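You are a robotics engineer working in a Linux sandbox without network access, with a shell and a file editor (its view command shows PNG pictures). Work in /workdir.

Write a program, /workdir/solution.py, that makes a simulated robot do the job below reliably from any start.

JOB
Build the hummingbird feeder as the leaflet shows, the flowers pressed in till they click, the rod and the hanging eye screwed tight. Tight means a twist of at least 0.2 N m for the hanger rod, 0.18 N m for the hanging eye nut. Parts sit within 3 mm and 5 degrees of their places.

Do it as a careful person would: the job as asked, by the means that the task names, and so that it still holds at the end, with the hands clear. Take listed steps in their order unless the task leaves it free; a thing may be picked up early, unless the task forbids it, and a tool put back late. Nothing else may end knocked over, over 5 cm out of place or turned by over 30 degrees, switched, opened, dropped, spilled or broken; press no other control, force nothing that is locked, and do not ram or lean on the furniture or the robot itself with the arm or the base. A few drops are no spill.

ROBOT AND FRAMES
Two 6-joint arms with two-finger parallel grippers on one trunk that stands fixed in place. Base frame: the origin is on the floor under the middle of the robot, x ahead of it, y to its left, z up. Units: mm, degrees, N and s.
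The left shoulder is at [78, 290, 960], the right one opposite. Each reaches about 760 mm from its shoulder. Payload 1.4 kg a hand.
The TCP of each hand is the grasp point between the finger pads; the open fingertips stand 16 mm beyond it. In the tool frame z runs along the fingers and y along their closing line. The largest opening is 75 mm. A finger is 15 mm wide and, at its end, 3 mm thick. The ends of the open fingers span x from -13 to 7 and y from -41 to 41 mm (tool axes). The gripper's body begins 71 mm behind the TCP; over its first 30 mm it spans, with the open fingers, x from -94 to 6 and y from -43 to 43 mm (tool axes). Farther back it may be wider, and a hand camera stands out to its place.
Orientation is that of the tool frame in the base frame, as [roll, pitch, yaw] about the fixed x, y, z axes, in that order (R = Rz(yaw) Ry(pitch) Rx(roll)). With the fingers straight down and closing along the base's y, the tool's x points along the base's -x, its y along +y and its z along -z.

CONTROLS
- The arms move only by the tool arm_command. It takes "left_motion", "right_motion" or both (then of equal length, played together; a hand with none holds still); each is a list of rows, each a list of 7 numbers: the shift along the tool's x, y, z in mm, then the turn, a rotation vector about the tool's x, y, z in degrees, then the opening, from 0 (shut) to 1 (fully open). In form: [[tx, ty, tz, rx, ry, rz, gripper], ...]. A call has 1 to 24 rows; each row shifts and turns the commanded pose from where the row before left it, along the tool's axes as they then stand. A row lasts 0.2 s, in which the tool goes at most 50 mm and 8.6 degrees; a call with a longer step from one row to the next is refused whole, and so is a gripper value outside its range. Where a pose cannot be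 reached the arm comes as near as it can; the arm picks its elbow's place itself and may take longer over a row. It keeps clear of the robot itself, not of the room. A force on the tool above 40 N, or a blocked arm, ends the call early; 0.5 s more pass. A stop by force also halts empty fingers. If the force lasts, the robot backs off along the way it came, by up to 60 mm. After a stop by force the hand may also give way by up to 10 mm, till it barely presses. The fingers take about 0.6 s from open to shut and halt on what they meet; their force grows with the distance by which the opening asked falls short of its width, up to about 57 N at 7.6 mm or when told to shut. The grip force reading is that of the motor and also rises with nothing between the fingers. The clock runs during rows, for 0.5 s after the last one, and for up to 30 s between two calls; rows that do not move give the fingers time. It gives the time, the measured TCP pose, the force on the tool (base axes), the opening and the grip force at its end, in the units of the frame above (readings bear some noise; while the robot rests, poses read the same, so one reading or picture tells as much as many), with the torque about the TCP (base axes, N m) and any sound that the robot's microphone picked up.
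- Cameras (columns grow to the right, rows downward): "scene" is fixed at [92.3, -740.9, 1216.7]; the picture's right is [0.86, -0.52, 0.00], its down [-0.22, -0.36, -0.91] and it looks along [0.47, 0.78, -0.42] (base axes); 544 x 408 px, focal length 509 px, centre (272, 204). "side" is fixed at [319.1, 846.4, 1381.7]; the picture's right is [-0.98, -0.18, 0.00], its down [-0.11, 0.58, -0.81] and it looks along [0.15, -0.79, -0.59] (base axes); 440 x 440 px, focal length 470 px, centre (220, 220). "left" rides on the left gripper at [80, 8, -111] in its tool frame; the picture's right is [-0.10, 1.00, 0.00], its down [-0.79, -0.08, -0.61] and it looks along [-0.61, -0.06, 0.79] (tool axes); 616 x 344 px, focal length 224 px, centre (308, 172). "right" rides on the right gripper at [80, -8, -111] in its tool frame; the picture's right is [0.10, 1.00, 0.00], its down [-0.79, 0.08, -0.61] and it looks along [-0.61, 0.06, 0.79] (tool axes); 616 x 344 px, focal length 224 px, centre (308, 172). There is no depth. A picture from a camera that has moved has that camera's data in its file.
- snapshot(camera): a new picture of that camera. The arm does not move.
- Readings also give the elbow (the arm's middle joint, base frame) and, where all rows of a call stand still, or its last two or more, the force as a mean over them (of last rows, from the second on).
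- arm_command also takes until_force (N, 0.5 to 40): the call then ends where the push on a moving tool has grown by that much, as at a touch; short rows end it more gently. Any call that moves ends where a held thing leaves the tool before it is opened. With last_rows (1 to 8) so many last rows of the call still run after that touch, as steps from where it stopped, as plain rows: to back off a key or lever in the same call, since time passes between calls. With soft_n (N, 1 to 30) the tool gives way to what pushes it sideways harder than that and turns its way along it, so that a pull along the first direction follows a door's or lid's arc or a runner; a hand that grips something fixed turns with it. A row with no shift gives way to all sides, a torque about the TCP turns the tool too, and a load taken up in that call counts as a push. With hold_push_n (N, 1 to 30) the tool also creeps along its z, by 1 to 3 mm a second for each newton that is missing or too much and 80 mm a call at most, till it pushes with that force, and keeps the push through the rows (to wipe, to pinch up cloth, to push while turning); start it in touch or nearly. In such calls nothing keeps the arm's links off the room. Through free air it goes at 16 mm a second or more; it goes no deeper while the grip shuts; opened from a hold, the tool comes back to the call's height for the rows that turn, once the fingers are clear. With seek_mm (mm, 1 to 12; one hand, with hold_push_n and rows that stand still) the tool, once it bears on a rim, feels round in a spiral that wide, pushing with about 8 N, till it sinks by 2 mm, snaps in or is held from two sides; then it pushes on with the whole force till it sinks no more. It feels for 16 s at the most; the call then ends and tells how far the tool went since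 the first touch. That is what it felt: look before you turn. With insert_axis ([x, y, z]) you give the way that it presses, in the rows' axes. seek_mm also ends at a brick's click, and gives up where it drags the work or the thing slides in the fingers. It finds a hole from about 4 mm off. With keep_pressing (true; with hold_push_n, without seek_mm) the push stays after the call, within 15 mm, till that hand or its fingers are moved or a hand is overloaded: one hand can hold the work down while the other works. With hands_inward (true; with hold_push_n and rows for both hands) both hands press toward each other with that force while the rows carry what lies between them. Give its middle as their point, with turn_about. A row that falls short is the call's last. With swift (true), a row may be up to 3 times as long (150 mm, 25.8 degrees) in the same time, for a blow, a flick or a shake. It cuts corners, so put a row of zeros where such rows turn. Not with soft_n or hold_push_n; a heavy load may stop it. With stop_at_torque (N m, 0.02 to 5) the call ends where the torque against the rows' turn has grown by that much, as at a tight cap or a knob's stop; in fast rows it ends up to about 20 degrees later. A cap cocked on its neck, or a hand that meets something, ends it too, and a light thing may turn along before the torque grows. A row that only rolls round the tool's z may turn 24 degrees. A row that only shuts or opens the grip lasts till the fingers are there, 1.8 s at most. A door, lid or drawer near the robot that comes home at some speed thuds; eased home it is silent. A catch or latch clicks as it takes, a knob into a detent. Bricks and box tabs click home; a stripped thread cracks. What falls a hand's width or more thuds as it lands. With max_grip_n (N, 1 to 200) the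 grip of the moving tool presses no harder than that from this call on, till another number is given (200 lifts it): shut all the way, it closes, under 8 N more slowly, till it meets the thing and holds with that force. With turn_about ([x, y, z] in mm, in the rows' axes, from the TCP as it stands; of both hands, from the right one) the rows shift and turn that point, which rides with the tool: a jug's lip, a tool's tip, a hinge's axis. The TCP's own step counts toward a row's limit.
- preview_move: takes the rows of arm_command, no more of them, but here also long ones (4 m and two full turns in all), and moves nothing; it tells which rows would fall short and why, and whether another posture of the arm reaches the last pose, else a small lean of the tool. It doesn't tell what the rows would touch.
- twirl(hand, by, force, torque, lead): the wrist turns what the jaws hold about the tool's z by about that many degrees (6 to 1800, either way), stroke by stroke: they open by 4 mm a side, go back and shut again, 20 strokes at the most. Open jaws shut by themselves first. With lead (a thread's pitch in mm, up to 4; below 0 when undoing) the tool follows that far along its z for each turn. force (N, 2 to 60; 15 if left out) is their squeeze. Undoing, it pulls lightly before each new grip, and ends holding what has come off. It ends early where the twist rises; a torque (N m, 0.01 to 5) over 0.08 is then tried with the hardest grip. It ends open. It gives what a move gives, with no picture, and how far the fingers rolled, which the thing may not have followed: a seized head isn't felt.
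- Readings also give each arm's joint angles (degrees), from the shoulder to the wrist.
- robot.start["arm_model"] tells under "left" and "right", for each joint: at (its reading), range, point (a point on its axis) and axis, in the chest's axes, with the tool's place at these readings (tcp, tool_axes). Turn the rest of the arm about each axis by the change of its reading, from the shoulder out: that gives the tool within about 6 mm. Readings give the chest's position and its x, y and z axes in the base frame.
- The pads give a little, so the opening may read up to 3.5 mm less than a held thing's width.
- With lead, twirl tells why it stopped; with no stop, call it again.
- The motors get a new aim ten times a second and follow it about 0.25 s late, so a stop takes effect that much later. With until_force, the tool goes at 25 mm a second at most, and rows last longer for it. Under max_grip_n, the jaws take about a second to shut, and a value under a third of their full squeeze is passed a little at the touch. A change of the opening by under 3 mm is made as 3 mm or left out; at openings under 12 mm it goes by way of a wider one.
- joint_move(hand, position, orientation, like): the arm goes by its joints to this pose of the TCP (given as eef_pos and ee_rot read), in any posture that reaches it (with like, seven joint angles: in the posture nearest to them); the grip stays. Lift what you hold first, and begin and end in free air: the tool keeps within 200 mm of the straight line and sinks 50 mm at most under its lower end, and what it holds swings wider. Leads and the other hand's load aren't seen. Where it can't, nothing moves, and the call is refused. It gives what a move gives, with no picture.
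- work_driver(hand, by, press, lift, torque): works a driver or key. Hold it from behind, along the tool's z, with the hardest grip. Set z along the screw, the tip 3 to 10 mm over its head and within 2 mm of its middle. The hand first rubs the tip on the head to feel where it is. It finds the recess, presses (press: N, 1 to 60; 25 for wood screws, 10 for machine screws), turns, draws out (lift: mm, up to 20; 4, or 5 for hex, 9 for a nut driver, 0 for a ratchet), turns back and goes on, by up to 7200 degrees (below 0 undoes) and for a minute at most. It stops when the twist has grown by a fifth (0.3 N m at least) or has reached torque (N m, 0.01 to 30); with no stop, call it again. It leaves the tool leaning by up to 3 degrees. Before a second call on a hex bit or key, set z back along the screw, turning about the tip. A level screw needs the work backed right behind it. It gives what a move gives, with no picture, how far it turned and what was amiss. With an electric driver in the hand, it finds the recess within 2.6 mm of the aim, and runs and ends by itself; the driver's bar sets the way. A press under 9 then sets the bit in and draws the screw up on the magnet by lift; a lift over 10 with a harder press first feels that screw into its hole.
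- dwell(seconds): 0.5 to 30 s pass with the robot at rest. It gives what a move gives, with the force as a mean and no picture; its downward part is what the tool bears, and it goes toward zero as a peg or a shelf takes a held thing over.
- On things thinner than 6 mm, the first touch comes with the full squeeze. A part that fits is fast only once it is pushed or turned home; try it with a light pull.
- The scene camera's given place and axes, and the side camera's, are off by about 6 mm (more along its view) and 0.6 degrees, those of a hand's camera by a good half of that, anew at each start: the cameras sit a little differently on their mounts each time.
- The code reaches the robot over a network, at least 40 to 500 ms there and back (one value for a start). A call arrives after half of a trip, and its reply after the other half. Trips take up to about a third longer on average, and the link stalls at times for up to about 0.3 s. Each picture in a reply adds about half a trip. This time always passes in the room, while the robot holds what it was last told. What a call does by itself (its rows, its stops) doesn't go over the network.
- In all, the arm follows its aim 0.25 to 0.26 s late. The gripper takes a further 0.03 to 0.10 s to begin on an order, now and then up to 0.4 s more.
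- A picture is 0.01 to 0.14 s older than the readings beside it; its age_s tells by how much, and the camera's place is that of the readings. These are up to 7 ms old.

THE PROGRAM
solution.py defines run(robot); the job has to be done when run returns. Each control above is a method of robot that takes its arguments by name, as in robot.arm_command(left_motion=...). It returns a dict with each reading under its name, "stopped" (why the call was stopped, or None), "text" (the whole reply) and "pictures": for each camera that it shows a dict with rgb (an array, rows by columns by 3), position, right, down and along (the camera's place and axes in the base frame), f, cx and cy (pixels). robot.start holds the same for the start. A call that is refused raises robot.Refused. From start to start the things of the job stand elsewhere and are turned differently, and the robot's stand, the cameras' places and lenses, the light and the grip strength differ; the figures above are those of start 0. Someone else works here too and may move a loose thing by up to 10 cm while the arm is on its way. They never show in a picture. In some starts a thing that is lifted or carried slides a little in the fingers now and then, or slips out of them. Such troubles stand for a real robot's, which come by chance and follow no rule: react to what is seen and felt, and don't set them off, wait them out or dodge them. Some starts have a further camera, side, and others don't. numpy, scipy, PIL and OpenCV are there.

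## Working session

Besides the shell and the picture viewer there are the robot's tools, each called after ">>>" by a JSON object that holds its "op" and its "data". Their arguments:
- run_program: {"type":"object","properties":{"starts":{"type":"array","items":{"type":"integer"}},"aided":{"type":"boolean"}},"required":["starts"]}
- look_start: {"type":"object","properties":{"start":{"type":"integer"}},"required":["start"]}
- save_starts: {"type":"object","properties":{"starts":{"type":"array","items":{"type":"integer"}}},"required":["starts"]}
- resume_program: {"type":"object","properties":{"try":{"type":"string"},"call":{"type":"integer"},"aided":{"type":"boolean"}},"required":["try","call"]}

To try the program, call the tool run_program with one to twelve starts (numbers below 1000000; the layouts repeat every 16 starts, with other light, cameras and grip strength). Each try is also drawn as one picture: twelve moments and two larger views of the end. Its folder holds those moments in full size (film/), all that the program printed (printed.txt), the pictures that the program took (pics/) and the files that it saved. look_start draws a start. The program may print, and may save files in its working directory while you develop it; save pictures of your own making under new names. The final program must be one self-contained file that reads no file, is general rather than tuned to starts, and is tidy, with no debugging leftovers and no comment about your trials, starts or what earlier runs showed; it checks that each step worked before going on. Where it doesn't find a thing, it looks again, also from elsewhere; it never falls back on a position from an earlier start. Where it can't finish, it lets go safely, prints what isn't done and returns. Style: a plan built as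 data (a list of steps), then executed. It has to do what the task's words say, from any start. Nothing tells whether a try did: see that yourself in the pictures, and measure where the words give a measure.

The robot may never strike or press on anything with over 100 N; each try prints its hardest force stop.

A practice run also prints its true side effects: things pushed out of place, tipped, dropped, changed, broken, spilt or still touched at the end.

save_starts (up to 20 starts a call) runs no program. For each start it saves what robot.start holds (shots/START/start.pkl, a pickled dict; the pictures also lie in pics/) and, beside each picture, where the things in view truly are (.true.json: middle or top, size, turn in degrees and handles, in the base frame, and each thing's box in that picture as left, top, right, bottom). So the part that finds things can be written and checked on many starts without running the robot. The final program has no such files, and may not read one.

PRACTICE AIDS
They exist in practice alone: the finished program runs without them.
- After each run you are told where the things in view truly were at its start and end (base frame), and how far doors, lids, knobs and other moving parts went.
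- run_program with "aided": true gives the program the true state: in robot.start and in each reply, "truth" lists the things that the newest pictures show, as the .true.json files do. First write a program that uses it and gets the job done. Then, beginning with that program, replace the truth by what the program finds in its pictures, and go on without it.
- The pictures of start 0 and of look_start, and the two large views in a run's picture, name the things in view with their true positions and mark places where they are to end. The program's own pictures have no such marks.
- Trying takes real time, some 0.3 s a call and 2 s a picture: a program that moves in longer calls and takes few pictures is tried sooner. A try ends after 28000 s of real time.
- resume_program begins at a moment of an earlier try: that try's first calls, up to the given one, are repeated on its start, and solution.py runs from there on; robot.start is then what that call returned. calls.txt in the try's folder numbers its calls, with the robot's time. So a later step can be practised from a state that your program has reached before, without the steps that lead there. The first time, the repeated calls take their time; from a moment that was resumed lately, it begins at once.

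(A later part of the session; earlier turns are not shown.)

```bash
cd /workdir/dev; cat src/e_* src/f_*
```

```text
# ---------------------------------------------------------------- arms

JOINTS = [0, 1, 3, 4, 5, 6]


def read_pose(reading, side):
    return frame(reading[side + '_eef_pos'], Rotation.from_euler('xyz', reading[side + '_ee_rot'], degrees=True).as_matrix())


class Chain:
    """An arm as its motors know it. Takes one set of joint angles or many."""

    def __init__(self, start, side):
        model, chest = start['arm_model'][side], np.array(start['chest position'], float)
        self.zero, self.limits = np.array(model['at'])[JOINTS], np.array(model['range'], float)[JOINTS].T
        self.points, self.axes = np.array(model['point'])[JOINTS] + chest, unit(np.array(model['axis'])[JOINTS])
        self.tool = frame(model['tcp'] + chest, nearest_rotation(model['tool_axes']))
        self.twists = np.zeros((6, 4, 4))
        self.twists[:, :3, :3] = np.cross(np.eye(3), self.axes[:, None])
        self.twists[:, :3, 3] = np.cross(self.points, self.axes)

    def links(self, q):
        """The tool's pose, and a point and the axis of each joint."""
        a = np.radians(q - self.zero)[..., None, None]
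        E = np.eye(4) + np.sin(a) * self.twists + (1 - np.cos(a)) * (self.twists @ self.twists)
        for i in range(1, 6):
            E[..., i, :, :] = E[..., i - 1, :, :] @ E[..., i, :, :]
        R = E[..., :3, :3]
        return E[..., 5, :, :] @ self.tool, (R @ self.points[..., None])[..., 0] + E[..., :3, 3], (R @ self.axes[..., None])[..., 0]

    def jacobian(self, q):
        T, points, axes = self.links(q)
        return T, np.concatenate([np.radians(np.cross(axes, T[..., None, :3, 3] - points)), axes], -1).swapaxes(-1, -2)

    def loads(self, q):
        """How hard the gripper's weight pulls on each joint."""
        T, points, axes = self.links(q)
        return (np.cross(put(T, (-40, 0, -80))[..., None, :] - points, -UP) * axes).sum(-1) / 160

    def solve(self, T, q):
        """Joint angles near q for the pose, and by how much they miss it."""
        q = np.broadcast_to(q, T.shape[:-2] + (6,))
        for _ in range(14):
            F, J = self.jacobian(q)
            miss = gap(F, T)
            if np.abs(miss).max() < 2e-3:
                break
            Jt = J.swapaxes(-1, -2)
            step = np.linalg.solve(Jt @ J + 1e-3 * np.eye(6), Jt @ miss[..., None])[..., 0]
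            q = q + step * np.minimum(1, 35 / (np.abs(step).max(-1, keepdims=True) + 1e-9))
            q = np.clip(q, self.limits[0] - 12, self.limits[1] + 12)
        return q, np.abs(miss).max(-1)


class Arm:
    """An arm as it truly stands: its joints are offset, have play and bend under the gripper's weight."""
    PLAY = np.array([0.12, 0.06, 0.06, 0.08, 0.1, 0.15])

    def __init__(self, world, start, side):
        self.world, self.side, self.chain = world, side, Chain(start, side)
        self.offset = world.unknowns([1.0, 1.0, 1.0, 1.8, 1.8, 4.0])
        self.play = world.unknowns(self.PLAY)
        self.bend = world.unknowns([0, 0.12, 0.12, 0.3, 0.4, 0], np.array([0, 0.05, 0.08, 0.7, 0.5, 0]))
        self.shoulder = Body(world, None, frame(self.chain.points[0]), [2, 2, 2, 0.6, 0.6, 0])
        picture = start['pictures'][side]
        eye = frame(picture['position'], nearest_rotation([picture['right'], picture['down'], picture['along']]))
        self.camera = Body(world, self, inv(read_pose(start, side)) @ eye, [3, 3, 3, 0.35, 0.35, 0.35])
        self.q = self.chain.zero
        self.read(start)
        world.arms.append(self)

    def read(self, reading):
        """Takes in a reading; the tool's pose in it is finer than its joint angles."""
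        q = np.array(reading[self.side + '_joint angles'])[JOINTS]
        T, J = self.chain.jacobian(q)
        weight = np.array([0.3, 0.3, 0.3, 1, 1, 1])
        J = weight[:, None] * J
        q = q + np.linalg.solve(J.T @ J + np.eye(6), J.T @ (weight * gap(T, read_pose(reading, self.side))))
        travel, world = np.abs(q - self.q), self.world
        kept = np.ones(len(world.state))
        kept[self.play] = np.exp(-np.maximum(travel - 0.04, 0) / 1.0)
        world.state, world.spread = world.state * kept, world.spread * np.outer(kept, kept)
        world.spread[self.play, self.play] += self.PLAY ** 2 * (1 - kept[self.play] ** 2)
        world.spread[self.offset, self.offset] += 4e-5 * travel
        self.q, self.load, self.width, self.memo = q, self.chain.loads(q), reading[self.side + '_grip_width'], None

    def errors(self, load):
        state = self.world.state
        return state[self.offset] + state[self.play] + state[self.bend] * load

    @property
    def mount(self):
        return self.shoulder.local @ inv(self.shoulder.base)

    def pose_at(self, q):
        return self.mount @ self.chain.links(q + self.errors(self.chain.loads(q)))[0]

    def kinematics(self):
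        key = self.world.state[self.offset[0]:self.shoulder.at[-1] + 1].tobytes()
        if self.memo is None or self.memo[0] != key:
            T, J = self.chain.jacobian(self.q + self.errors(self.load))
            self.memo = key, self.mount @ T, J
        return self.memo[1:]

    @property
    def pose(self):
        return self.kinematics()[0]

    def jacobian(self):
        T, by_joint = self.kinematics()
        J = lever(T[:3, 3] - self.shoulder.place) @ self.shoulder.jacobian()
        J[:, self.offset] = J[:, self.play] = by_joint
        J[:, self.bend] = by_joint * self.load
        return J

    def solve(self, T, near=None):
        """Joint readings that put the tool truly at T, and how far they stay from the joints' ends."""
        q, miss = self.chain.solve(inv(self.mount) @ T, self.q if near is None else near)
        q = q - self.errors(self.chain.loads(q - self.errors(0)))
        room = np.minimum(q - self.chain.limits[0], self.chain.limits[1] - q).min(-1)
        return q, np.where(miss < 0.1, room, -99.0)

    def blocks(self, pose=None, width=None):
        pose, width = self.pose if pose is None else pose, self.width if width is None else width
        jaws = [pose @ frame((0, side * width / 2, 0), np.diag([1.0, side, 1.0])) for side in (1, -1)]
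        return [(jaw, block) for jaw in jaws for block in FINGER] + [(pose, block) for block in PALM]


# ---------------------------------------------------------------- finding the parts

FLOWERS = ['flower 1', 'flower 2', 'flower 3', 'flower 4']
PARTS = ['basin', 'ring', 'cover', 'roof', 'cup', *FLOWERS, 'rod', 'nut']
TABLE = np.array([(230, -620), (790, 760)])

Stance = namedtuple('Stance', 'tilt lift give seen')
STANCES = {'basin': [Stance(0, 0, 3, 34)], 'ring': [Stance(0, 0, 4, 8)], 'cover': [Stance(0, 0, 4, 14)],
           'roof': [Stance(0, 0, 4, 21)], 'cup': [Stance(0, 0, 10, 14)], 'flower': [Stance(0, 0, 3, 21), Stance(61, 3, 5, 21)],
           'rod': [Stance(0, 0, 2, 30), Stance(0, 0, 2, 8)], 'nut': [Stance(90, 12, 10, 10)]}
PATCH = {'basin': (2500, 22000, 650), 'ring': (900, 6000, 650), 'cover': (3500, 22000, 650), 'roof': (3500, 26000, 650),
         'cup': (600, 4500, 560), 'flower': (250, 1500, 520), 'rod': (350, 3000, 560), 'nut': (100, 1200, 520)}


def height_rows(world, part):
    rows = part.jacobian()[2:3].copy()
    rows[0, world.table] -= 1
    return rows


def settle(world, part):
    """Uses that a loose part stands level on the board or on the table, once the pictures leave no doubt."""
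    if part.level or part.parent:
        return
    pose, J = part.pose, part.jacobian()
    stance = min(STANCES[part.kind], key=lambda stance: abs(stance.tilt - angle(pose[:3, 2], UP)))
    if stance.tilt == 0:
        rows, misses = J[3:5] / 0.15, np.degrees(np.cross(pose[:3, 2], UP))[:2] / 0.15
        if world.surprise(rows, misses) > 12:
            return
        world.learn(rows, misses)
    rows = height_rows(world, part)
    above, doubt = part.place[2] - stance.lift - world.board, np.sqrt(rows @ world.spread @ rows.T).item()
    for level in (0, -BOARD):
        if abs(above - level) < 2.5 * doubt + 0.7 and (doubt < 1.6 or level == 0 and part.shape.radius > 50):
            give = 0.25 if stance.tilt == 0 else 1.0
            world.learn(rows / give, np.array([level - above]) / give)
            part.level = True
            return


def patch_point(world, picture, pixel, height):
    eye = picture.camera.pose
    ray = eye[:3, :3] @ picture.ray(pixel)
    return eye[:3, 3] + ray * (world.board + height - eye[2, 3]) / min(ray[2], -1e-3)


def resting_pose(world, picture, pixel, stance, turn):
    R = rot(turn * UP) @ rot((stance.tilt, 0, 0))
    return frame(patch_point(world, picture, pixel, stance.lift + R[2, 2] * stance.seen) - R[:, 2] * stance.seen, R)


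def try_stance(world, picture, part, pixel, stance, turn):
    """Fits the part to a patch, supposing that it rests in that stance. Returns how well that went."""
    turning = 12 if stance.tilt else 4 if part.shape.symmetry else 0
    part.put_at(resting_pose(world, picture, pixel, stance, turn), [40, 40, 40, stance.give, stance.give, turning])
    world.learn(height_rows(world, part) / 4, np.array([-0.5]))
    start, near = world.state.copy(), np.zeros(len(world.state))
    near[part.at[:2]] = (0.25 * part.shape.size + 1) ** 2
    world.search(picture, part, np.diag(near))
    if part.shape.radius > 50:
        start = world.state.copy()
        world.refine(picture, part, start, world.spread, (9, 9, 5))
    if part.shape.symmetry and not stance.tilt:
        part.base = part.base @ spin(world.turn_to_fit(picture, part))
    fit = world.refine(picture, part, start, world.spread, (4, 4, 2, 2))
    if fit is None or world.outline(picture, part, 8)[1] < 0.45:
        return 0.0
    world.state = start
    doubt = 0.012 * world.surprise(fit.rows, fit.misses) + 0.12 * ramp(norm(part.place - picture.camera.place), 200, 400) * (stance.tilt > 0)
    world.learn(fit.rows, fit.misses)
    return fit.quality - doubt


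def likely_turns(world, picture, part, pixel, stance):
    """The two most likely headings of a part that lies on its side."""
    turns, scores = np.arange(0, 360, 15.0), []
    shifts = np.stack(np.meshgrid(*[np.arange(-9, 9.1, 1.5)] * 2, 0), -1).reshape(-1, 3) @ picture.camera.pose[:3, :3]
    for turn in turns:
        C = inv(picture.camera.pose) @ resting_pose(world, picture, pixel, stance, turn)
        scores.append(picture.scores(C, whole_outline(part.shape.contours, inv(C)[:3, 3], 3 / picture.f), shifts, 1.3).max())
    first = np.argmax(scores)
    return turns[first], turns[np.argmax(np.where(np.abs((turns - turns[first] + 180) % 360 - 180) > 40, scores, 0))]


def stances(world, picture, part, pixel):
    """A trial for each way in which the part may rest at that pixel."""
    for stance in STANCES[part.kind]:
        for turn in likely_turns(world, picture, part, pixel, stance) if stance.tilt else (0,):
            yield partial(try_stance, world, picture, part, pixel, stance, turn)


def explained(world, picture, pixel, colour):
    """Whether a patch belongs to a part that is already accounted for."""
    eye = picture.camera.pose
    ray = eye[:3, :3] @ picture.ray(pixel)
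    for part in world.things():
        alike = colour in (part.shape.colour, 'brass') and (part.kind, colour) != ('ring', 'brass')
        if part.sure and alike or (part.kind, colour) == ('rod', 'yellow'):
            if norm(np.cross(put(part.pose, part.shape.cloud) - eye[:3, 3], ray)).min() < 7 or (
                    part.kind == 'ring' and norm(np.cross(part.place - eye[:3, 3], ray)) < 30):
                return True
    return False


def patches(world, picture, part):
    """The patches in the picture whose colour, size and place suit the part."""
    low, high, farthest = PATCH[part.kind]
    for pixel, area in picture.blobs(part.shape.colour):
        point = patch_point(world, picture, pixel, 15)
        distance = norm(point - picture.camera.place)
        area = area * (distance / picture.f) ** 2 * picture.ray(pixel)[2] ** 3
        if (not low < area < high or distance > farthest or (point[:2] < TABLE[0]).any() or (point[:2] > TABLE[1]).any()
                or explained(world, picture, pixel, part.shape.colour)):
            continue
        if part.kind != 'nut' or (picture.detail(pixel, 14 * picture.f / distance) > 0.05
                                  and world.in_sight(picture.camera.place, point + 12 * around([0, 120, 240]), part).all()):
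            yield pixel, point


def find(world, picture):
    """Looks all over the picture for the loose parts whose place is not sure. Poor fits are kept as leads."""
    def missing(kind):
        return [part for part in world.parts.values() if part.kind == kind and not part.sure and part.parent is None]

    for kinds in (['basin'], ['ring'], ['cover', 'roof'], ['cup'], ['rod'], ['flower'], ['nut']):
        options = []
        for part in [part for kind in kinds for part in missing(kind)[:1]]:
            before = part.base, world.state, world.spread
            for pixel, point in patches(world, picture, part):
                score = world.best_of(part, stances(world, picture, part, pixel), 0, 0.78)
                part.base, world.state, world.spread = before
                options.append((score - (0.001 * norm((point - part.place)[:2]) if part.known else 0), part.kind, pixel, point))
        for score, kind, pixel, point in sorted(options, key=lambda option: -option[0]):
            if missing(kind) and not explained(world, picture, pixel, SHAPES[kind].colour):
                part = min(missing(kind), key=lambda part: norm(part.place - point) if part.known else 60)
                if score > 0.6 and world.best_of(part, stances(world, picture, part, pixel), 0.5, 0.78):
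                    part.known, part.sure, part.level = True, True, False
                    settle(world, part)
                else:
                    world.leads.append((score, kind, point))
```

```bash
cd /workdir/dev; cat src/g_* src/h_*
```

```text
# ---------------------------------------------------------------- moving

FRICTION = np.array([(0.28, 0.15, 0.34, 0.72, 0.66, 0.7), (0, 0.52, 0.29, 0.05, 0, 0)])
SAG = np.array([0.0, -0.085, -0.15, -0.25, 0.0, 0.0])
DELAY = np.array([0.0, 0.05, 0.06, 0.08, 0.1, 0.08])
STIFFNESS = np.radians([80, 80, 80, 10, 10, 10])
LIFT = np.array([0.0, -1.0, 0.0, 1.0, 0.0, 0.0])
OPEN = 75.0


class Trouble(Exception):
    """A step did not work."""


def pointing(azimuth, pitch):
    """Tool axes with the fingers leaning by pitch from straight down toward the azimuth."""
    return rot(np.multiply.outer(azimuth, UP)) @ rot(np.multiply.outer(pitch, (0, -1, 0))) @ np.diag([-1.0, 1.0, -1.0])


def eased(count):
    return (1 - np.cos(np.pi * np.arange(1, count + 1) / count))[:, None] / 2


class Hand(Arm):
    """Drives an arm. Each joint trails its command by its friction, so the command leads it by as much."""

    def __init__(self, robot, world, side):
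        super().__init__(world, robot.start, side)
        self.robot, self.reading, self.rows, self.sounds = robot, robot.start, [], ''
        self.command, self.grip, self.held, self.held_width = self.q.copy(), 1.0, None, 0.0
        self.trail, self.trail_spread = np.zeros((6, 2)), np.array([np.diag([f, 0.15]) ** 2 for f in (0.1, 0.25, 0.2, 0.2, 0.15, 0.15)])

    @property
    def friction(self):
        return self.drag(self.q)[0]

    @property
    def slack(self):
        """The command at which the joints, as they stand, push on nothing."""
        return self.q + self.drag(self.q)[1]

    def drag(self, q):
        """By how many degrees friction and sag keep the joints from their command."""
        load = self.chain.loads(q)
        return FRICTION[0] + FRICTION[1] * np.abs(load) + self.trail[:, 0], SAG * load + self.trail[:, 1]

    def queue(self, commands):
        """Adds rows to the next call; a step too long for one row is split."""
        for command in commands:
            for count in range(1, 40):
                poses = self.chain.links(np.linspace(self.command, command, count + 1))[0]
                steps = inv(poses[:-1]) @ poses[1:]
                rows = np.c_[steps[:, :3, 3], turn_of(steps[:, :3, :3]), np.full(count, self.grip)]
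                if norm(rows[:, :3]).max() < 120 and norm(rows[:, 3:6]).max() < 25:
                    break
            self.rows, self.command = self.rows + list(rows), np.array(command)

    def send(self, commands, **options):
        """Plays the rows. Returns whether they ran to their end."""
        self.queue(commands)
        rows, self.rows = np.array(self.rows), []
        if (norm(rows[:, :3]) > 49).any() or (norm(rows[:, 3:6]) > 8.5).any():
            options['swift'] = True
        for first in range(0, len(rows), 24):
            self.reading = self.robot.arm_command(**{self.side + '_motion': rows[first:first + 24].tolist()}, **options)
            self.sounds += str(self.reading.get('heard') or '')
            for arm in self.world.arms:
                arm.read(self.reading)
            if self.reading['stopped']:
                self.command = self.q.copy()
                break
        if self.held and self.width < max(self.held_width - 6, 0.3 * self.held_width):
            part = self.lose()
            raise Trouble('the %s slipped out' % part.kind)
        return not self.reading['stopped']

    def lose(self):
        part, self.held = self.held, None
        part.hand_to(None)
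        part.sure = False
        self.world.leads.append((1.0, part.kind, np.append(part.place[:2], self.world.board + 15)))
        return part

    def follow(self, path, rest=2, free=True, push=0.0):
        """Takes the joints along the path, a row for each of its points, pushing down with the tool if asked."""
        start, at, lead, way, commands = self.q, self.q, self.command - self.slack, np.zeros(6), []
        lead = np.clip(lead, -self.friction, self.friction)
        speeds = np.gradient(np.vstack([start, path, path[-1]]), axis=0)[1:-1] / 0.2
        speeds[-1] = 0
        for q, speed, friction, sag in zip(path, speeds, *self.drag(path)):
            moves = np.abs(q - at) > 0.12
            way = np.where(moves, np.sign(q - at), way)
            lead = np.where(moves, way * friction, lead)
            at = np.where(moves | (np.sign(q - at) == way), q, at)
            commands.append(at + lead + sag + DELAY * speed + (self.lead_for(q, push) if push else 0))
        done = self.send(commands + commands[-1:] * rest)
        if done and free and len(path) > 4:
            self.learn_trail(way * (np.abs(self.q - start) > 1.5) * (way == np.sign(self.q - start)))
        return done

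    def learn_trail(self, way):
        """Learns how far the joints that moved trail their command."""
        misses = np.clip(self.command - self.slack - way * self.friction, -0.6, 0.6)
        for j in np.flatnonzero(way):
            row, spread = np.array([way[j], 1.0]), self.trail_spread[j] + np.diag([0.02, 0.04]) ** 2
            gain = spread @ row / (row @ spread @ row + 0.22 ** 2)
            self.trail[j] += gain * misses[j]
            self.trail_spread[j] = spread - np.outer(gain, row @ spread)

    def line(self, goal, speed=110, **options):
        """Moves the tool straight to a true pose."""
        step = gap(self.pose, goal)
        length = max(norm(step[:3]), 2.5 * norm(step[3:]))
        path, room = self.solve(moved(self.pose, eased(int(6 * length / speed + 0.4 * np.sqrt(length)) + 2) * step))
        if room.min() < -4 or np.abs(np.diff(np.vstack([self.q, path]), axis=0)).max() > 25:
            raise Trouble('the %s arm does not reach' % self.side)
        return self.follow(path, **options)

    def clearance(self, poses, points, width):
        """For each tool pose, the gripper's distance from the nearest of the points (80 at most), and its lowest height."""
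        low = np.min([put(pose, block.corners)[..., 2].min(-1) for pose, block in self.blocks(poses, width)], 0)
        points = points[points[:, 2] > low.min() - 40]
        points = points[norm(points[:, None] - put(poses[::3], (-20, 0, -90))).min(1) < 260]
        near = np.full(len(poses), 80.0)
        for pose, block in self.blocks(poses, width) if len(points) else ():
            near = np.minimum(near, block.distance(put(inv(pose), points)).min(-1))
        return near, low

    def cloud(self, q=None):
        """Points on this arm and on what it holds, for the other arm to keep away from."""
        q = self.q if q is None else q
        joints, tool = self.chain.links(q)[1], self.pose_at(q)
        corners = [put(pose, (block.corners[:, None] + block.corners).reshape(-1, 3)[::3] / 2) for pose, block in self.blocks(tool)]
        forearm = line(joints[2], joints[3], 40)[0][:, None] + 45 * np.r_[np.eye(3), -np.eye(3)]
        load = [put(tool @ self.held.local, self.held.shape.cloud)] if self.held else []
        return np.concatenate(corners + load + [forearm.reshape(-1, 3)])

    def obstacles(self, skip=(), arms=True):
        clouds = [put(part.pose, part.shape.cloud) for part in self.world.things()
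                  if part not in skip and not isinstance(part.parent, Arm)]
        return np.concatenate(clouds + [arm.cloud() for arm in self.world.arms if arms and arm is not self] + [np.zeros((1, 3))])

    def room_along(self, path, points):
        """The distance of the gripper and of what it holds from the points and the board, along a path."""
        poses = self.pose_at(path)
        near, low = self.clearance(poses, points, self.width if self.held else max(self.width, self.grip * OPEN))
        if self.held:
            load = put(poses @ self.held.local, self.held.shape.cloud[::4])
            middle, bottom, top = load.mean(1), load[..., 2].min(1), load[..., 2].max(1)
            radius = norm((load - middle[:, None])[..., :2]).max(1)
            aside = norm(points[None, :, :2] - middle[:, None, :2]) - radius[:, None]
            apart = np.maximum(bottom[:, None] - points[:, 2], points[:, 2] - top[:, None])
            near, low = np.minimum(near, np.maximum(aside, apart).min(1)), np.minimum(low, bottom)
        return np.minimum(near, low - self.world.board - BOARD)

    def route(self, q):
        """The way by the joints to q that rises least while it keeps clear, and how much room it has to spare."""
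        points, u, best = self.obstacles(), np.linspace(0, 1, 25)[:, None], (-np.inf, None)
        ends = self.room_along(np.array([self.q, q]), points)
        for height, wait in ((0, 0), (4, 0.03), (8, 0.07), (13, 0.11), (19, 0.13), (13, 0.25), (26, 0.13), (26, 0.27)):
            across = ramp(u, wait, 1 - wait)
            hump = np.sin(np.pi / 2 * np.minimum(ramp(u, 0, 0.35), ramp(u, 1, 0.65)))
            path = self.q + (q - self.q) * (3 * across ** 2 - 2 * across ** 3 if height else u) + height * hump * LIFT
            path = np.clip(path, np.minimum(self.chain.limits[0] + 3, np.minimum(self.q, q)),
                           np.maximum(self.chain.limits[1] - 3, np.maximum(self.q, q)))
            tool = self.pose_at(path)[:, :3, 3]
            wanted = np.minimum(25, np.minimum(ends[0] - 2 + 0.25 * norm(tool - tool[0]), ends[1] - 2 + 0.25 * norm(tool - tool[-1])))
            best = max(best, ((self.room_along(path, points) - wanted).min(), path), key=lambda way: way[0])
            if best[0] > 0:
                break
        return best

    def travel(self, path, speed):
        length = np.r_[0, np.cumsum(np.abs(np.diff(path, axis=0) * (1.2, 1.2, 1, 0.8, 0.7, 0.55)).max(1) + 1e-9)]
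        stations = eased(int(6 * length[-1] / speed + 0.5 * np.sqrt(length[-1])) + 2)[:, 0] * length[-1]
        if not self.follow(np.array([np.interp(stations, length, joint) for joint in path.T]).T):
            raise Trouble('the %s arm was stopped on its way' % self.side)

    def reach(self, poses):
        """Joint angles for tool poses, wherever the arm now stands, and their room."""
        wrist = put(poses, (-44, 0, -166)) - self.chain.points[0]
        q = np.zeros(poses.shape[:-2] + (6,)) + (0, 35, 90, 35, 90, 0)
        q[..., 0] = -heading(wrist)
        q[..., 5] = np.clip((heading(poses[..., :3, 1]) - heading(wrist) + 90) % 360 - 180, -125, 125)
        return self.solve(poses, q)

    def outside(self, pose, distance=45):
        """A pose that the arm reaches, from which the open fingers slide straight to this one."""
        slants = np.radians([0, 25, -25, 50, -50, 75, -75])
        poses = pose @ frame(distance * np.c_[np.sin(slants), 0 * slants, -np.cos(slants)])
        room = np.where(poses[:, 2, 3] > pose[2, 3] - 1, self.reach(poses)[1], -200)
        return poses[np.minimum(room, 3).argmax()]

    def set_fingers(self, width, force=None):
        self.grip = float(np.clip(width / OPEN, 0, 1))
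        return self.send([self.command], **({'max_grip_n': force} if force else {}))

    def sway(self, point):
        """How a point of the tool moves for each degree of each joint."""
        return (lever(point - self.pose[:3, 3]) @ self.kinematics()[1])[:3]

    def miss(self, point, target):
        """How far the target lies beside the arc on which the shoulder alone moves a point of the tool."""
        along = unit(self.sway(point)[:, 1])
        return target - point - along * (along @ (target - point))

    def trim(self, point, target):
        """Brings the point onto that arc with the wrist. Its roll makes the finest steps, so it goes first."""
        sway, step = np.array([self.miss(point, point + column) for column in self.sway(point).T]).T, np.zeros(6)
        for joints in ([3, 5], [3, 4]):
            step[:] = 0
            step[joints] = np.linalg.lstsq(sway[:, joints], self.miss(point, target), rcond=None)[0]
            if abs(step[5]) < 2.2:
                break
        way = np.sign(step) * (np.abs(step) * norm(sway.T) > (0, 0, 0, 0.35, 0.35, 0.15))
        ready = np.where(way != 0, self.slack + way * np.maximum(self.friction, way * (self.command - self.slack)), self.command)
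        self.send([ready + share * np.abs(way) * np.clip(step, -3, 3) for share in (0, 0.6, 1, 1, 1)])

    def dip(self, point, depth):
        """Lowers a point of the tool by the shoulder alone."""
        step = np.eye(6)[1] * -depth / self.sway(point)[2, 1]
        return self.follow(self.q + np.outer((0.13 / abs(step[1]), 0.45, 0.85, 1), step), free=False)

    def rub(self, point):
        """Rubs a point that bears lightly on something to and fro, in lanes side by side, so that it drops into a hole."""
        sway = self.sway(point)
        reach = self.friction[3] + norm(sway[:, 3]) * 0.06 / STIFFNESS[3] / 1.2 + 2.0 / norm(sway[:2, 3])
        lanes = np.repeat([0, 0.7, -0.7, 1.4, -1.4], 4) / norm(sway[:2, 5])
        commands = np.tile(self.command, (22, 1))
        commands[:, 1] -= np.linspace(0, 3, 22) / sway[2, 1]
        commands[:, 3] = self.slack[3] + np.r_[-0.5, -1, -np.cos(np.arange(1, 19) * np.pi / 4), 0, 0] * reach * np.sign(sway[2, 3])
        commands[2:, 5] = self.slack[5] + lanes + np.sign(lanes) * self.friction[5]
        commands[-2:, 5] = self.slack[5]
        self.send(commands)

    def lead_for(self, q, force, point=None):
        """How far the command has to lead the joints to push straight down (N) at a point, by default the TCP."""
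        J = self.chain.jacobian(q)[1]
        return -force * (J if point is None else lever(point - self.pose[:3, 3]) @ J)[2] / np.radians(1000) / STIFFNESS

    def picture(self):
        return Picture(self.camera, self.robot.snapshot(camera=self.side)['pictures'][self.side])


# ---------------------------------------------------------------- choosing grasps

Hold = namedtuple('Hold', 'height width floor depth force every', defaults=[15])
HOLDS = {'basin': Hold(56, 6.6, 39, 0, 30), 'cover': Hold(21, 25.6, 11.5, 4, 35), 'ring': Hold(10, 37.2, 2.5, 4, 30),
         'flower': Hold(22, 30.5, 13.5, 5, 15, 60), 'rod': Hold(106, 5.6, 84, 0, 40), 'roof': Hold(35, 26.8, 26.5, 4, 35),
         'cup': Hold(16, 51.5, 3, 3, 20), 'nut': Hold(8, 26, 2, 8, 30)}
AZIMUTHS = np.arange(24) * 15.0
BACK = frame((0, 0, -50))

Grasp = namedtuple('Grasp', 'cost hand tool turn opening')


def grips(hold, pitches, first):
    """Tool poses in the part's frame, by azimuth and pitch, each as deep as the fingertips may go."""
    R = pointing(first + AZIMUTHS[:, None], pitches[None, :])
    sunk = np.max([-(R @ (x + 1.5, 0, TIP))[..., 2] for x in (6.4, -5.5)], 0) - (hold.height - hold.floor)
    depth = np.clip(sunk / np.maximum(-R[..., 2, 2], 0.3), hold.depth, 12.5)
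    return frame(hold.height * UP, R) @ frame(np.stack([np.full(depth.shape, 1.5), 0 * depth, -depth], -1))


def strain(hand, *poses):
    """A cost for each tool pose, infinite unless the arm also reaches the further poses that belong to it."""
    cost = np.full(poses[0].shape[:-2], np.inf)
    down = poses[0][..., 2, 2] < 0.1
    if down.any():
        solved = [hand.reach(pose[down]) for pose in poses]
        room, q = np.min([room for _, room in solved], 0), solved[0][0]
        lean = angle(poses[0][down][:, :3, 2], -UP)
        cost[down] = np.where(room > 3, 2 * ramp(room, 18, 3) ** 2 + (lean / 35) ** 2 + (q[:, 5] / 110) ** 2 + ((q[:, 4] - 90) / 50) ** 2, np.inf)
    return cost


def crowding(hand, pose, points, width, floor, own=()):
    """A cost for how near the gripper comes to things, at the pose and on its way there."""
    near, low = hand.clearance(pose @ frame(np.outer((0, -15, -35), UP)), points, width)
    palm = min(put(pose, block.corners)[:, 2].min() for block in PALM + FINGER[2:]) - hand.world.board
    if len(own) and hand.clearance(pose[None], own, width)[0][0] < 1 or near.min() < 2.5 or low[0] < floor + 1.5 or palm < 8:
        return np.inf
    return 3 * ramp(near.min(), 10, 2.5) ** 2 + 2 * ramp(palm, 25, 8) ** 2


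def best_grasp(hand, part, goal, turns, rise, hold=None):
    """The best way for a hand to take the part and to set it down, from rise above, at the goal turned by one of turns."""
    hold, pose = hold or HOLDS[part.kind], part.pose
    upright = angle(pose[:3, 2], UP) < 25
    pitches = np.arange(-30, 56, 7.5) if upright else np.arange(-100, 101, 7.5)
    tools = grips(hold, pitches, 0 if upright else heading(pose[2, :3]))
    taking, placing = pose @ tools, goal @ tools
    take = strain(hand, taking, raised(taking, 35), taking @ BACK) + np.where(np.abs(taking[..., 2, 1]) < (0.45 if upright else 0.2), 0, np.inf)
    take[AZIMUTHS % (hold.every if upright else 180) > 0] = np.inf
    place = strain(hand, placing, raised(placing, rise), placing @ BACK) + ((pitches - 12) / 45) ** 2
    steps = np.round(np.asarray(turns) / 15).astype(int)
    costs = take[:, None] + place[(np.arange(24)[:, None] + steps) % 24]
    others, floor = hand.obstacles(skip=[part], arms=False), put(pose, part.shape.cloud)[:, 2].min()
    own = put(pose, part.shape.cloud[norm(part.shape.cloud[:, :2]) > hold.width / 2 + 3])
    opening, memo, best = min(OPEN, hold.width + 20), {}, None
    for index in np.argsort(costs, axis=None)[:400]:
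        i, k, j = np.unravel_index(index, costs.shape)
        cost, n = costs[i, k, j], (i + steps[k]) % 24
        if not np.isfinite(cost) or best and cost > best.cost - 0.1:
            break
        if (i, j) not in memo:
            memo[i, j] = min((crowding(hand, taking[i, j], others, width, floor, own) + extra, width)
                             for width, extra in ((opening, 0), (hold.width + 11, 2.2)))
        if np.isfinite(memo[i, j][0]) and (n, j, 0) not in memo:
            memo[n, j, 0] = crowding(hand, placing[n, j], others, hold.width + 8, hand.world.board)
        cost += memo[i, j][0] + memo.get((n, j, 0), 0)
        if np.isfinite(cost) and (best is None or cost < best.cost):
            best = Grasp(cost, hand, tools[i, j], turns[k], memo[i, j][1])
    return best
```

```bash
cd /workdir/dev; cat src/i_* src/j_* src/k_*; cat devlib.py e4.py
```

```text
# ---------------------------------------------------------------- looking

LOOKOUTS = [('left', 330, 370, 1000, 5, 0), ('left', 470, 300, 975, 0, 12), ('right', 330, -270, 1000, 0, 0),
            ('right', 470, -200, 975, 8, 12), ('left', 450, 140, 970, -15, 12), ('right', 420, -60, 970, 20, 12),
            ('left', 320, 150, 995, -15, -3), ('right', 460, -380, 970, -8, 12), ('left', 440, 460, 970, 15, 12),
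            ('right', 300, -80, 995, 20, -3)]
ASIDE = {'left': (250, 420, 990), 'right': (250, -380, 990)}


class Looker:
    """Keeps track of the parts."""

    def __init__(self, robot):
        self.robot, self.world = robot, World()
        self.left, self.right = self.hands = [Hand(robot, self.world, side) for side in ('left', 'right')]
        self.parts = self.world.parts
        for name in PARTS:
            self.parts[name] = Body(self.world, None, np.eye(4), np.zeros(6), name.split()[0])
        self.basin = self.parts['basin']

    def other(self, hand):
        return self.right if hand is self.left else self.left

    def study(self, picture, parts):
        """Measures those of the parts that the picture shows; returns the ones that it confirms."""
        seen = []
        for part in parts:
            if part.known and self.world.track(picture, part, 3.0 if part.parent is None else 1.5):
                settle(self.world, part)
                seen.append(part)
        return seen

    def landmarks(self, picture):
        """The parts on the table that the picture shows, the largest first."""
        eye = picture.camera.pose
        near = [part for part in self.world.things() if not isinstance(part.parent, Arm)
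                and picture.within(put(inv(eye), part.place)) and norm(part.place - eye[:3, 3]) < PATCH[part.kind][2] - 40]
        return sorted(near, key=lambda part: norm(part.place - eye[:3, 3]) / part.shape.size)

    def overview(self, hand, picture=None, afresh=None):
        """Checks all that a picture shows against what is believed, and looks for what is missing."""
        picture = picture or hand.picture()
        if hand.width > 40 and not hand.held:
            self.world.track(picture, hand)
        for part in self.landmarks(picture):
            if part is not afresh and self.study(picture, [part]):
                part.sure = True
            elif part.parent is None and not self.carries(part) and self.world.outline(picture, part, 8)[1] > 0.7:
                part.sure = False
        flowers = sorted((part for part in self.world.things() if part.kind == 'flower'),
                         key=lambda part: (part.parent is None, part is not afresh, not part.sure))
        for i, flower in enumerate(flowers):
            if flower.parent is None and any(twin.known and norm(twin.place - flower.place) < 20 for twin in flowers[:i]):
                flower.known = flower.sure = False
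        if afresh:
            afresh.sure = False
        find(self.world, picture)

    def carries(self, part):
        return any(other.parent is part for other in self.world.things())

    def look(self, hand, *parts):
        return self.study(hand.picture(), parts)

    def make_room(self, hand, *poses):
        """Sends the other hand aside if it is in the way of this one at any of the tool poses."""
        other = self.other(hand)
        points = np.concatenate([hand.cloud(hand.reach(pose)[0]) for pose in poses])
        if other.clearance(other.pose[None], points, other.width)[0][0] < 45:
            other.go(frame(ASIDE[other.side], pointing(0, 0)), speed=80)

    def move(self, hand, pose, **options):
        self.make_room(hand, pose)
        return hand.go(pose, **options)

    def lookout(self, side, x, y, z, azimuth, pitch):
        hand = getattr(self, side)
        hand.grip = 1.0
        self.move(hand, frame((x, y, z), pointing(azimuth, pitch)), speed=80)
        self.overview(hand)

    def survey(self):
        for count, lookout in enumerate(LOOKOUTS):
            if count >= 4 and all(part.sure for part in self.parts.values() if part.shape.radius > 20):
                break
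            self.lookout(*lookout)

    def view_pose(self, hand, point, distances, pitches, points):
        """A pose from which this hand's camera sees the point, with the gripper clear of the points."""
        azimuth = heading(point - hand.chain.points[0])
        for distance in distances:
            for pitch in pitches:
                for turn in (0, 15, -15, 35, -35):
                    R = pointing(azimuth + turn, pitch)
                    sight = R @ hand.camera.local[:3, :3] @ unit(np.array([0, -0.42, 1]))
                    pose = frame(point - distance * sight - R @ hand.camera.local[:3, 3], R)
                    if hand.reach(pose)[1] > 4:
                        near, low = hand.clearance(pose[None], points, OPEN)
                        if near[0] > 50 and low[0] > self.world.board + 40:
                            return pose

    def inspect(self, point, part):
        """Looks for the part at a point, from close by."""
        for hand in sorted(self.hands, key=lambda hand: norm(point - hand.chain.points[0])):
            pose = self.view_pose(hand, point, (230, 270, 320, 380), (10, 22, 35, 0), hand.obstacles(arms=False))
            if pose is not None and not hand.held:
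                hand.grip = 1.0
                self.move(hand, pose, speed=80)
                self.overview(hand, afresh=part)
                return part.sure
        return False

    def locate(self, part):
        """Finds a loose part: where it was last seen, else at whatever looked like it, else from the lookouts."""
        if part.known and self.inspect(part.place, part):
            return
        checked, part.sure = [], False
        for lookout in [None] + LOOKOUTS:
            if lookout:
                self.lookout(*lookout)
            leads = sorted((lead for lead in self.world.leads if lead[1] == part.kind), key=lambda lead: -lead[0])
            self.world.leads = [lead for lead in self.world.leads if lead[1] != part.kind]
            fresh = [point for _, _, point in leads if all(norm(point - old) > 60 for old in checked)]
            for point in [part.place] if part.sure else fresh[:2]:
                if part.sure or all(norm(point - old) > 60 for old in checked):
                    checked.append(point)
                    if self.inspect(point, part) and (norm(part.place - point) < 60 or self.inspect(part.place, part)):
                        return
        raise Trouble('the %s is nowhere to be seen' % part.kind)

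    def watch(self, hand, point, *poses):
        """Puts the other hand where its camera sees the point from the side, clear of this hand's poses."""
        other = self.other(hand)
        points = np.concatenate([other.obstacles()] + [hand.cloud(hand.reach(pose)[0]) for pose in poses])
        pose = self.view_pose(other, point, (220, 260, 310, 370), (45, 35, 25), points)
        if pose is None:
            self.make_room(hand, *poses)
        elif norm(gap(other.pose, pose)[:3]) > 25:
            other.go(pose, speed=80)


# ---------------------------------------------------------------- fitting parts

Seat = namedtuple('Seat', 'on height mouth aim clear turns rest', defaults=[0])
SEATS = {'cover': Seat('basin', 29.0, 34.0, 5, 55, AZIMUTHS), 'ring': Seat('cover', 9.0, 18.8, 0, 45, AZIMUTHS[::6]),
         'flower': Seat('cover', 2.0, 7.0, 0, 30, AZIMUTHS, 1), 'rod': Seat('basin', 56.8, 11.2, 0, 30, AZIMUTHS, 7),
         'roof': Seat('rod', 57.0, 59.0, 22.5, 100, AZIMUTHS), 'cup': Seat('roof', 43.2, 38.3, 0, 60, AZIMUTHS),
         'nut': Seat('cup', 27.7, 12, 0, 30, AZIMUTHS)}
SEARCH = 0.7 * np.r_[np.zeros((2, 3)), around([0, 180, 90, 270])]


class Fitter(Looker):
    """Takes parts and puts them on their seats."""

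    def seat_pose(self, part, port=None):
        seat = SEATS[part.kind]
        return self.parts[seat.on].pose @ frame(seat.height * UP + (0 if port is None else PORT_RADIUS * around(90.0 * port)))

    def choose(self, part, goal, turns, rise):
        found = [best_grasp(hand, part, goal, turns, rise) for hand in self.hands]
        return min((grasp for grasp in found if grasp), key=lambda grasp: grasp.cost, default=None)

    def take(self, part, grasp):
        hand, hold = grasp.hand, HOLDS[part.kind]
        hand.grip = grasp.opening / OPEN
        self.make_room(hand, part.pose @ grasp.tool)
        self.move(hand, part.pose @ grasp.tool @ BACK)
        for back in (18, 0):
            if not self.look(hand, part) and back:
                part.sure = False
                raise Trouble('the %s is not where it was' % part.kind)
            hand.line(part.pose @ grasp.tool @ frame((0, 0, -back)), speed=70)
        for _ in range(2):
            if norm(gap(hand.pose, part.pose @ grasp.tool)[:3]) > 1.8:
                hand.line(part.pose @ grasp.tool, speed=40)
        self.grasp(hand, part, hold.force)
        hand.line(raised(hand.pose, 30))
        self.look(hand, part)

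    def grasp(self, hand, part, force):
        """Shuts the fingers on a round part, which centres it between them."""
        hold = HOLDS[part.kind]
        hand.set_fingers(0, force)
        if abs(hand.width - hold.width + 1) > 4:
            raise Trouble('the fingers missed the %s' % part.kind)
        part.hand_to(hand)
        hand.held, part.level, part.fitted = part, False, False
        part.loosen([0.7, 3, 0.7, 4, 1.5, 0.5])
        local, rows = part.local, np.zeros((2, len(self.world.state)))
        rows[0, part.at] = lever(local[:3, 2] * hold.height)[1] / 0.4
        rows[1, part.at[3:]] = np.cross(local[:3, 2], (0, 1, 0)) / 1.5
        self.world.learn(rows, -np.array([put(local, hold.height * UP)[1] / 0.4, np.degrees(local[1, 2]) / 1.5]))

    def let_go(self, hand, parent=None, by=11):
        part = hand.held
        part.hand_to(parent)
        hand.held, part.fitted = None, parent is not None
        part.loosen([0.7, 0.7, 1, 0.7, 0.7, 1])
        hand.set_fingers(min(OPEN, hand.width + by))

    def measure(self, hand, *parts):
        """Both cameras look at the parts and at what they go onto."""
        built = [part for part in self.world.things() if part.fitted and part.kind != 'flower' and part not in parts]
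        return [self.look(eye, *built[:3], self.basin, *parts) for eye in (hand, self.other(hand))]

    def insert(self, hand, turn, port=None):
        """Brings the held part over its seat, starts it in and lowers it as far as it goes."""
        part = hand.held
        seat = SEATS[part.kind]

        def goal(height):
            return self.seat_pose(part, port) @ frame(height * UP) @ spin(turn)

        def tool(height):
            return goal(height) @ inv(part.local)

        def height():
            return put(inv(goal(0)), put(part.pose, seat.aim * UP))[2] - seat.aim

        def start_in(mouth, offset):
            for _ in range(3):
                if not 1.0 < height() - mouth < 5.5 or norm(gap(hand.pose, tool(height()))[:3]) > 5:
                    hand.line(tool(mouth + 3.5), speed=45)
            for last in (False, False, False, True):
                self.measure(hand, part)
                point, target = put(part.pose, seat.aim * UP), put(goal(mouth - 0.3), seat.aim * UP) + offset
                along = unit(hand.sway(point)[:, 1])
                self.trace('aim', height() - mouth, np.cross(along, np.cross(target - point, along)))
                if last or norm(np.cross(target - point, along)) < 0.5:
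                    break
                hand.trim(point, target, along)
            hand.dip(point, height() - mouth + 5)
            self.trace('dipped', height() - mouth, hand.force)
            return height() < mouth - 2

        self.watch(hand, put(goal(seat.mouth), seat.aim * UP), tool(seat.clear), tool(0))
        self.move(hand, tool(seat.clear))
        self.measure(hand, part)
        mouth = seat.mouth
        for offset in SEARCH:
            if start_in(mouth, offset):
                before = np.inf
                while seat.rest + 0.8 < height() < before - 2.5:
                    before = height()
                    hand.line(tool(max(before - 11, seat.rest - 3)), speed=40, free=False)
                    self.trace('lower', height(), hand.force)
                if height() < seat.rest + 3:
                    return
                mouth = height()
        raise Trouble('the %s does not go in' % part.kind)

    def trace(self, *what):
        pass




# ---------------------------------------------------------------- screwing

SWEEP = np.arange(-180, 180, 7.5)


def sweep(hand, centre, tool, points):
    """The widest range of turns about the centre's axis, from left to right, through which the hand can take a tool pose."""
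    poses = centre @ spin(SWEEP) @ tool
    q, room = hand.reach(poses)
    free = (room > 6) & (hand.clearance(poses, points, 45)[0] > 6)
    linked = free & np.roll(free, 1) & (np.abs(q - np.roll(q, 1, 0)).max(1) < 16)
    runs = [next(k for k in range(len(SWEEP) + 1) if k == len(SWEEP) or not linked[i - k]) for i in range(len(SWEEP))]
    first = int(np.argmax(runs))
    return SWEEP[first], SWEEP[first] - 7.5 * runs[first]


def swing(hand, centre, tool, start, end, pace, sink=0.0, **options):
    """Takes the tool about the centre's axis from one turn to another, pace degrees a row at most."""
    share = eased(int(1.5 * abs(end - start) / pace) + 2)[:, 0]
    return hand.follow(hand.reach(raised(centre @ spin(start + share * (end - start)) @ tool, -sink * share))[0], **options)
import pickle, time, os
np.set_printoptions(precision=1,suppress=True,linewidth=200)
NAME={'basin':'nectar basin','cover':'feeder cover','ring':'perch ring','roof':'feeder rain roof','cup':'ant moat cup','rod':'hanger rod','nut':'hanging eye nut','flower':'flower port'}
import sys,io
class _P(pickle.Pickler):
    def persistent_id(s,o):
        if isinstance(o,Rec): return 'robot'
        if isinstance(o,type) and o.__name__ in globals() and globals()[o.__name__] is o and o.__module__==Rec.__module__: return o.__name__
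class _U(pickle.Unpickler):
    def persistent_load(s,i): return s.robot if i=='robot' else globals()[i]
def dumps(o):
    f=io.BytesIO(); _P(f).dump(o); return f.getvalue()
def loads(b,robot=None):
    u=_U(io.BytesIO(b)); u.robot=robot; return u.load()
class Rec:
    def __init__(s,robot,n=0): s.robot=robot; s.start=robot.start; s.Refused=robot.Refused; s.n=n; s.b=None; s.t=robot.start.get('time',0); s.truth=None; s.f=open('log.pkl','wb'); s.txt=open('log.txt','w'); s.w(('start',0,None,{k:v for k,v in robot.start.items()},None))
    def w(s,x): pickle.dump(x,s.f); s.f.flush()
    def say(s,*a): print(f'[{s.n} {s.t:.0f}]',*a,file=s.txt,flush=True)
    def __getattr__(s,k):
        def call(**kw):
            pre=dumps(s.b) if k=='snapshot' and s.b and kw['camera']!='scene' else None
            r=getattr(s.robot,k)(**kw); s.n+=1; s.t=r.get('time',s.t); s.truth=r.get('truth',s.truth); s.w((k,s.n,kw,r,pre))
            if r.get('stopped'): s.say('STOPPED',r['stopped'])
            for l in r['text'].split('\n'):
                if 'sound' in l or 'heard' in l: s.say('SOUND',l)
            return r
        return call
    def mark(s,name): open(f'ck_{name}.pkl','wb').write(pickle.dumps((s.n,dumps(s.b)))); s.say('CHECKPOINT',name)
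    def true(s,*kinds,fresh=True):
        if fresh: s.snapshot(camera='scene')
        b=[np.array(t['centre']) for t in s.truth if t['name']==NAME['basin']]; o=[]
        for t in s.truth:
            for k in kinds:
                if t['name']==NAME[k]:
                    d=np.array(t['centre'])-(b[0]*[1,1,0]+[0,0,744] if b and k!='basin' else 0)
                    if k!='flower' or norm(d[:2])<70: o.append(f"{k} {d.astype(int).tolist()} yaw {t['yaw']:.0f} tilt {t['tilt']}")
        return ' | '.join(o)
def resume(robot,path):
    n,b=pickle.load(open(path,'rb')); R=Rec(robot,n); R.b=loads(b,R); return R,R.b
def fresh(robot):
    R=Rec(robot); R.b=Builder(R); return R,R.b
def fmt(x): return np.round(x,1).tolist() if isinstance(x,(np.ndarray,float,np.floating)) else x
def _tr(s,*a): s.robot.say('   ',*map(fmt,a))
Fitter.trace=Hand.trace=_tr
if 'Builder' not in globals(): Builder=Fitter
def rel(b,p):
    d=inv(b.basin.pose)@p.pose; return np.round(np.r_[d[:3,3],angle(d[:3,2],UP),heading(p.pose[:3,0])],1).tolist()
import traceback
START=int(os.getcwd().split('start')[-1].split('_')[0]) if 'start' in os.getcwd() else 0
class Job:
    def __init__(s,b,h,turn,port=None): s.b,s.h,s.p,s.turn,s.port=b,h,h.held,turn,port; s.seat=SEATS[s.p.kind]
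    def goal(s,z): return s.b.seat_pose(s.p,s.port)@frame(z*UP)@spin(s.turn)
    def tool(s,z): return s.goal(z)@inv(s.p.local)
    def height(s): return put(inv(s.goal(0)),s.point())[2]-s.seat.aim
    def point(s): return put(s.p.pose,s.seat.aim*UP)
    def aim(s,mouth,offset):
        h=s.h
        for k in range(4):
            seen=s.b.measure(h,s.p); target=put(s.goal(mouth),s.seat.aim*UP)+offset; along=unit(h.sway(s.point())[:,1]); e=np.cross(along,np.cross(target-s.point(),along))
            s.b.trace('aim',s.height()-mouth,e,'tilt',angle(s.p.pose[:3,2],UP),[''.join(x.kind[:2] for x in y) for y in seen])
            if k==3 or k and norm(e)<0.45: break
            h.approach(frame(offset+along*4/along[2])@s.tool(mouth),s.point())
    def start(s,offset=np.zeros(3)):
        b,h,seat=s.b,s.h,s.seat
        b.watch(h,put(s.goal(seat.mouth),seat.aim*UP),s.tool(seat.clear),s.tool(0)); b.move(h,s.tool(seat.clear)); b.measure(h,s.p)
        h.line(s.tool(seat.mouth+9),speed=60); s.aim(seat.mouth,offset); h.dip(s.point(),s.height()-seat.mouth+6); b.trace('dipped',s.height()-seat.mouth,h.force,b.robot.true(s.p.kind))
    def seek(s,w=3,f=6):
        s.h.seek(w,f); s.b.trace('sought',s.height()-s.seat.mouth,s.h.force,s.h.reading['text'].split('\n')[:2],s.b.robot.true(s.p.kind,'basin'))
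    def lower(s):
        before=np.inf; seat=s.seat
        while seat.rest+.8<s.height()<before-2.5:
            before=s.height(); s.h.line(s.tool(max(before-11,seat.rest-3)),speed=40,free=False); s.b.trace('lower',s.height(),s.h.force)
    def release(s):
        b,h,p=s.b,s.h,s.p; R=b.robot; R.say('lowered',rel(b,p),R.true(p.kind,'basin'))
        b.let_go(h,b.basin); h.line(h.outside(h.pose)); p.put_at(inv(b.basin.pose)@s.goal(0),[1,1,4,2,2,3]); seen=b.measure(h,p); R.say('released',[''.join(x.kind[:2] for x in y) for y in seen],rel(b,p),R.true(p.kind,'basin'))
def fetch(R,b,name,port=None):
    p=b.parts[name]; s=SEATS[p.kind]
    if p.shape.radius<30 or not p.sure: b.locate(p)
    g=b.choose(p,b.seat_pose(p,port),s.turns,s.clear); h=g.hand; R.say(name,h.side,'cost',round(g.cost,1),'pitch',round(angle(g.tool[:3,2],-UP)))
    b.take(p,g); R.say('took',h.width,h.reading[h.side+'_finger_force'],p.local[:3,3]); return Job(b,h,g.turn,port)
def lag(h): return 'lag',np.round(h.command-h.q-h.trail[:,1],1).tolist(),'F',h.force,'T',h.reading[h.side+'_ft_torque']
def span(b,h,C,tool,p):
    a,e=sweep(h,C,tool,h.obstacles(skip=[p])); k=360*np.round((a+e)/720); return a-k,e-k
def axis_frame(b,p): return frame(np.r_[b.basin.place[:2],p.place[2]])
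def run(robot):
    R,b=fresh(robot); say=R.say
    try:
        b.survey(); R.mark('survey')
        j=fetch(R,b,'cover'); j.start()
        if j.height()>j.seat.mouth-2: j.seek()
        j.lower()
        if j.height()>3: j.seek(); j.lower()
        j.release(); R.mark('cover')
        try:
            b.locate(b.parts['flower 1']); f=b.parts['flower 1']; port=min(range(4),key=lambda k:min(norm(b.seat_pose(f,k)[:3,3]-h.chain.points[0]) for h in b.hands))
            j=fetch(R,b,'flower 1',port); j.start(np.array([0,2.0,0])*(START%2)); h=j.h
            if j.height()>j.seat.mouth-2: j.seek()
            j.lower(); h.set_fingers(0,45); say('grip',h.width); q0=h.q.copy()
            for F in (12,22,30,36):
                h.press(q0,j.point(),F); say('press',F,round(j.height(),1),*lag(h),h.reading.get('heard'))
                if h.reading.get('heard'): break
            h.press(q0,j.point(),0); j.release(); R.mark('flower')
        except Trouble as e: say('TROUBLE',e)
        j=fetch(R,b,'rod'); h=j.h; rod=j.p; j.start(); R.mark('rod')
        if START%2: j.seek()
        C=axis_frame(b,rod); tool=inv(C)@j.tool(j.height()); a,e=span(b,h,C,tool,rod); say('sweep',a,e); at=0; total=0
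        for i in range(12):
            z0=rod.place[2]
            while at>e+1:
                to=max(e,at-130); swing(h,C,tool,at,to,10,0,free=False); total+=at-to; at=to; say('turned',total,round(j.height(),1),*lag(h),R.true('rod','basin','cover'))
            b.let_go(h,b.basin,16); seen=b.measure(h,rod); say('open',rel(b,rod),[''.join(x.kind[:2] for x in y) for y in seen],R.true('rod','basin'))
            t=[t for t in R.truth if t['name']==NAME['rod']]
            if t and t[0]['tilt']>20: return
            if i==0:
                opts=[]; h.grip=.5; h.line(h.outside(h.pose)); C=axis_frame(b,rod)
                for k in b.hands:
                    for pitch in (15,22,30,38,45):
                        tl=grips(HOLDS['rod'],np.array([pitch]),0)[0,0]; x,y=sweep(k,C,tl,k.obstacles(skip=[rod],arms=False)); opts.append((x-y-pitch,pitch,x,y,tl,k))
                _,pitch,a,e,tool,h=max(opts,key=lambda o:o[0]); a=min(a,e+260); say('turner',h.side,pitch,a,e); h.grip=.4
                b.watch(h,rod.place,*[C@spin(x)@tool for x in np.linspace(a,e,5)]); b.move(h,h.outside(C@spin(a)@tool)); b.measure(h,rod); h.line(axis_frame(b,rod)@spin(a)@tool,speed=60)
            else: swing(h,axis_frame(b,rod),tool,e,a,20)
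            b.measure(h,rod); C=axis_frame(b,rod); say('back',rel(b,rod),(inv(h.pose)@C@spin(a)@tool)[:3,3]); b.grasp(h,rod,30); at=a; R.mark(f'stroke{i}')
            C=raised(C,-1.5)
            if t and i>1 and t[0]['centre'][2]==zs[-2]: break
            zs=([] if i==0 else zs)+[t[0]['centre'][2] if t else i]
        b.let_go(h,b.basin,30); h.line(h.outside(h.pose)); rod.put_at(frame((0,0,56.8)),[.3,.3,3,.3,.3,0]); b.measure(h,rod); say('rod',rel(b,rod)); R.mark('turned')
        for name in ('roof','cup'):
            j=fetch(R,b,name); j.start()
            if j.height()>j.seat.mouth-2: j.seek()
            j.lower()
            if j.height()>6: j.seek(); j.lower()
            j.release(); R.mark(name)
    except Exception: say(traceback.format_exc())
```

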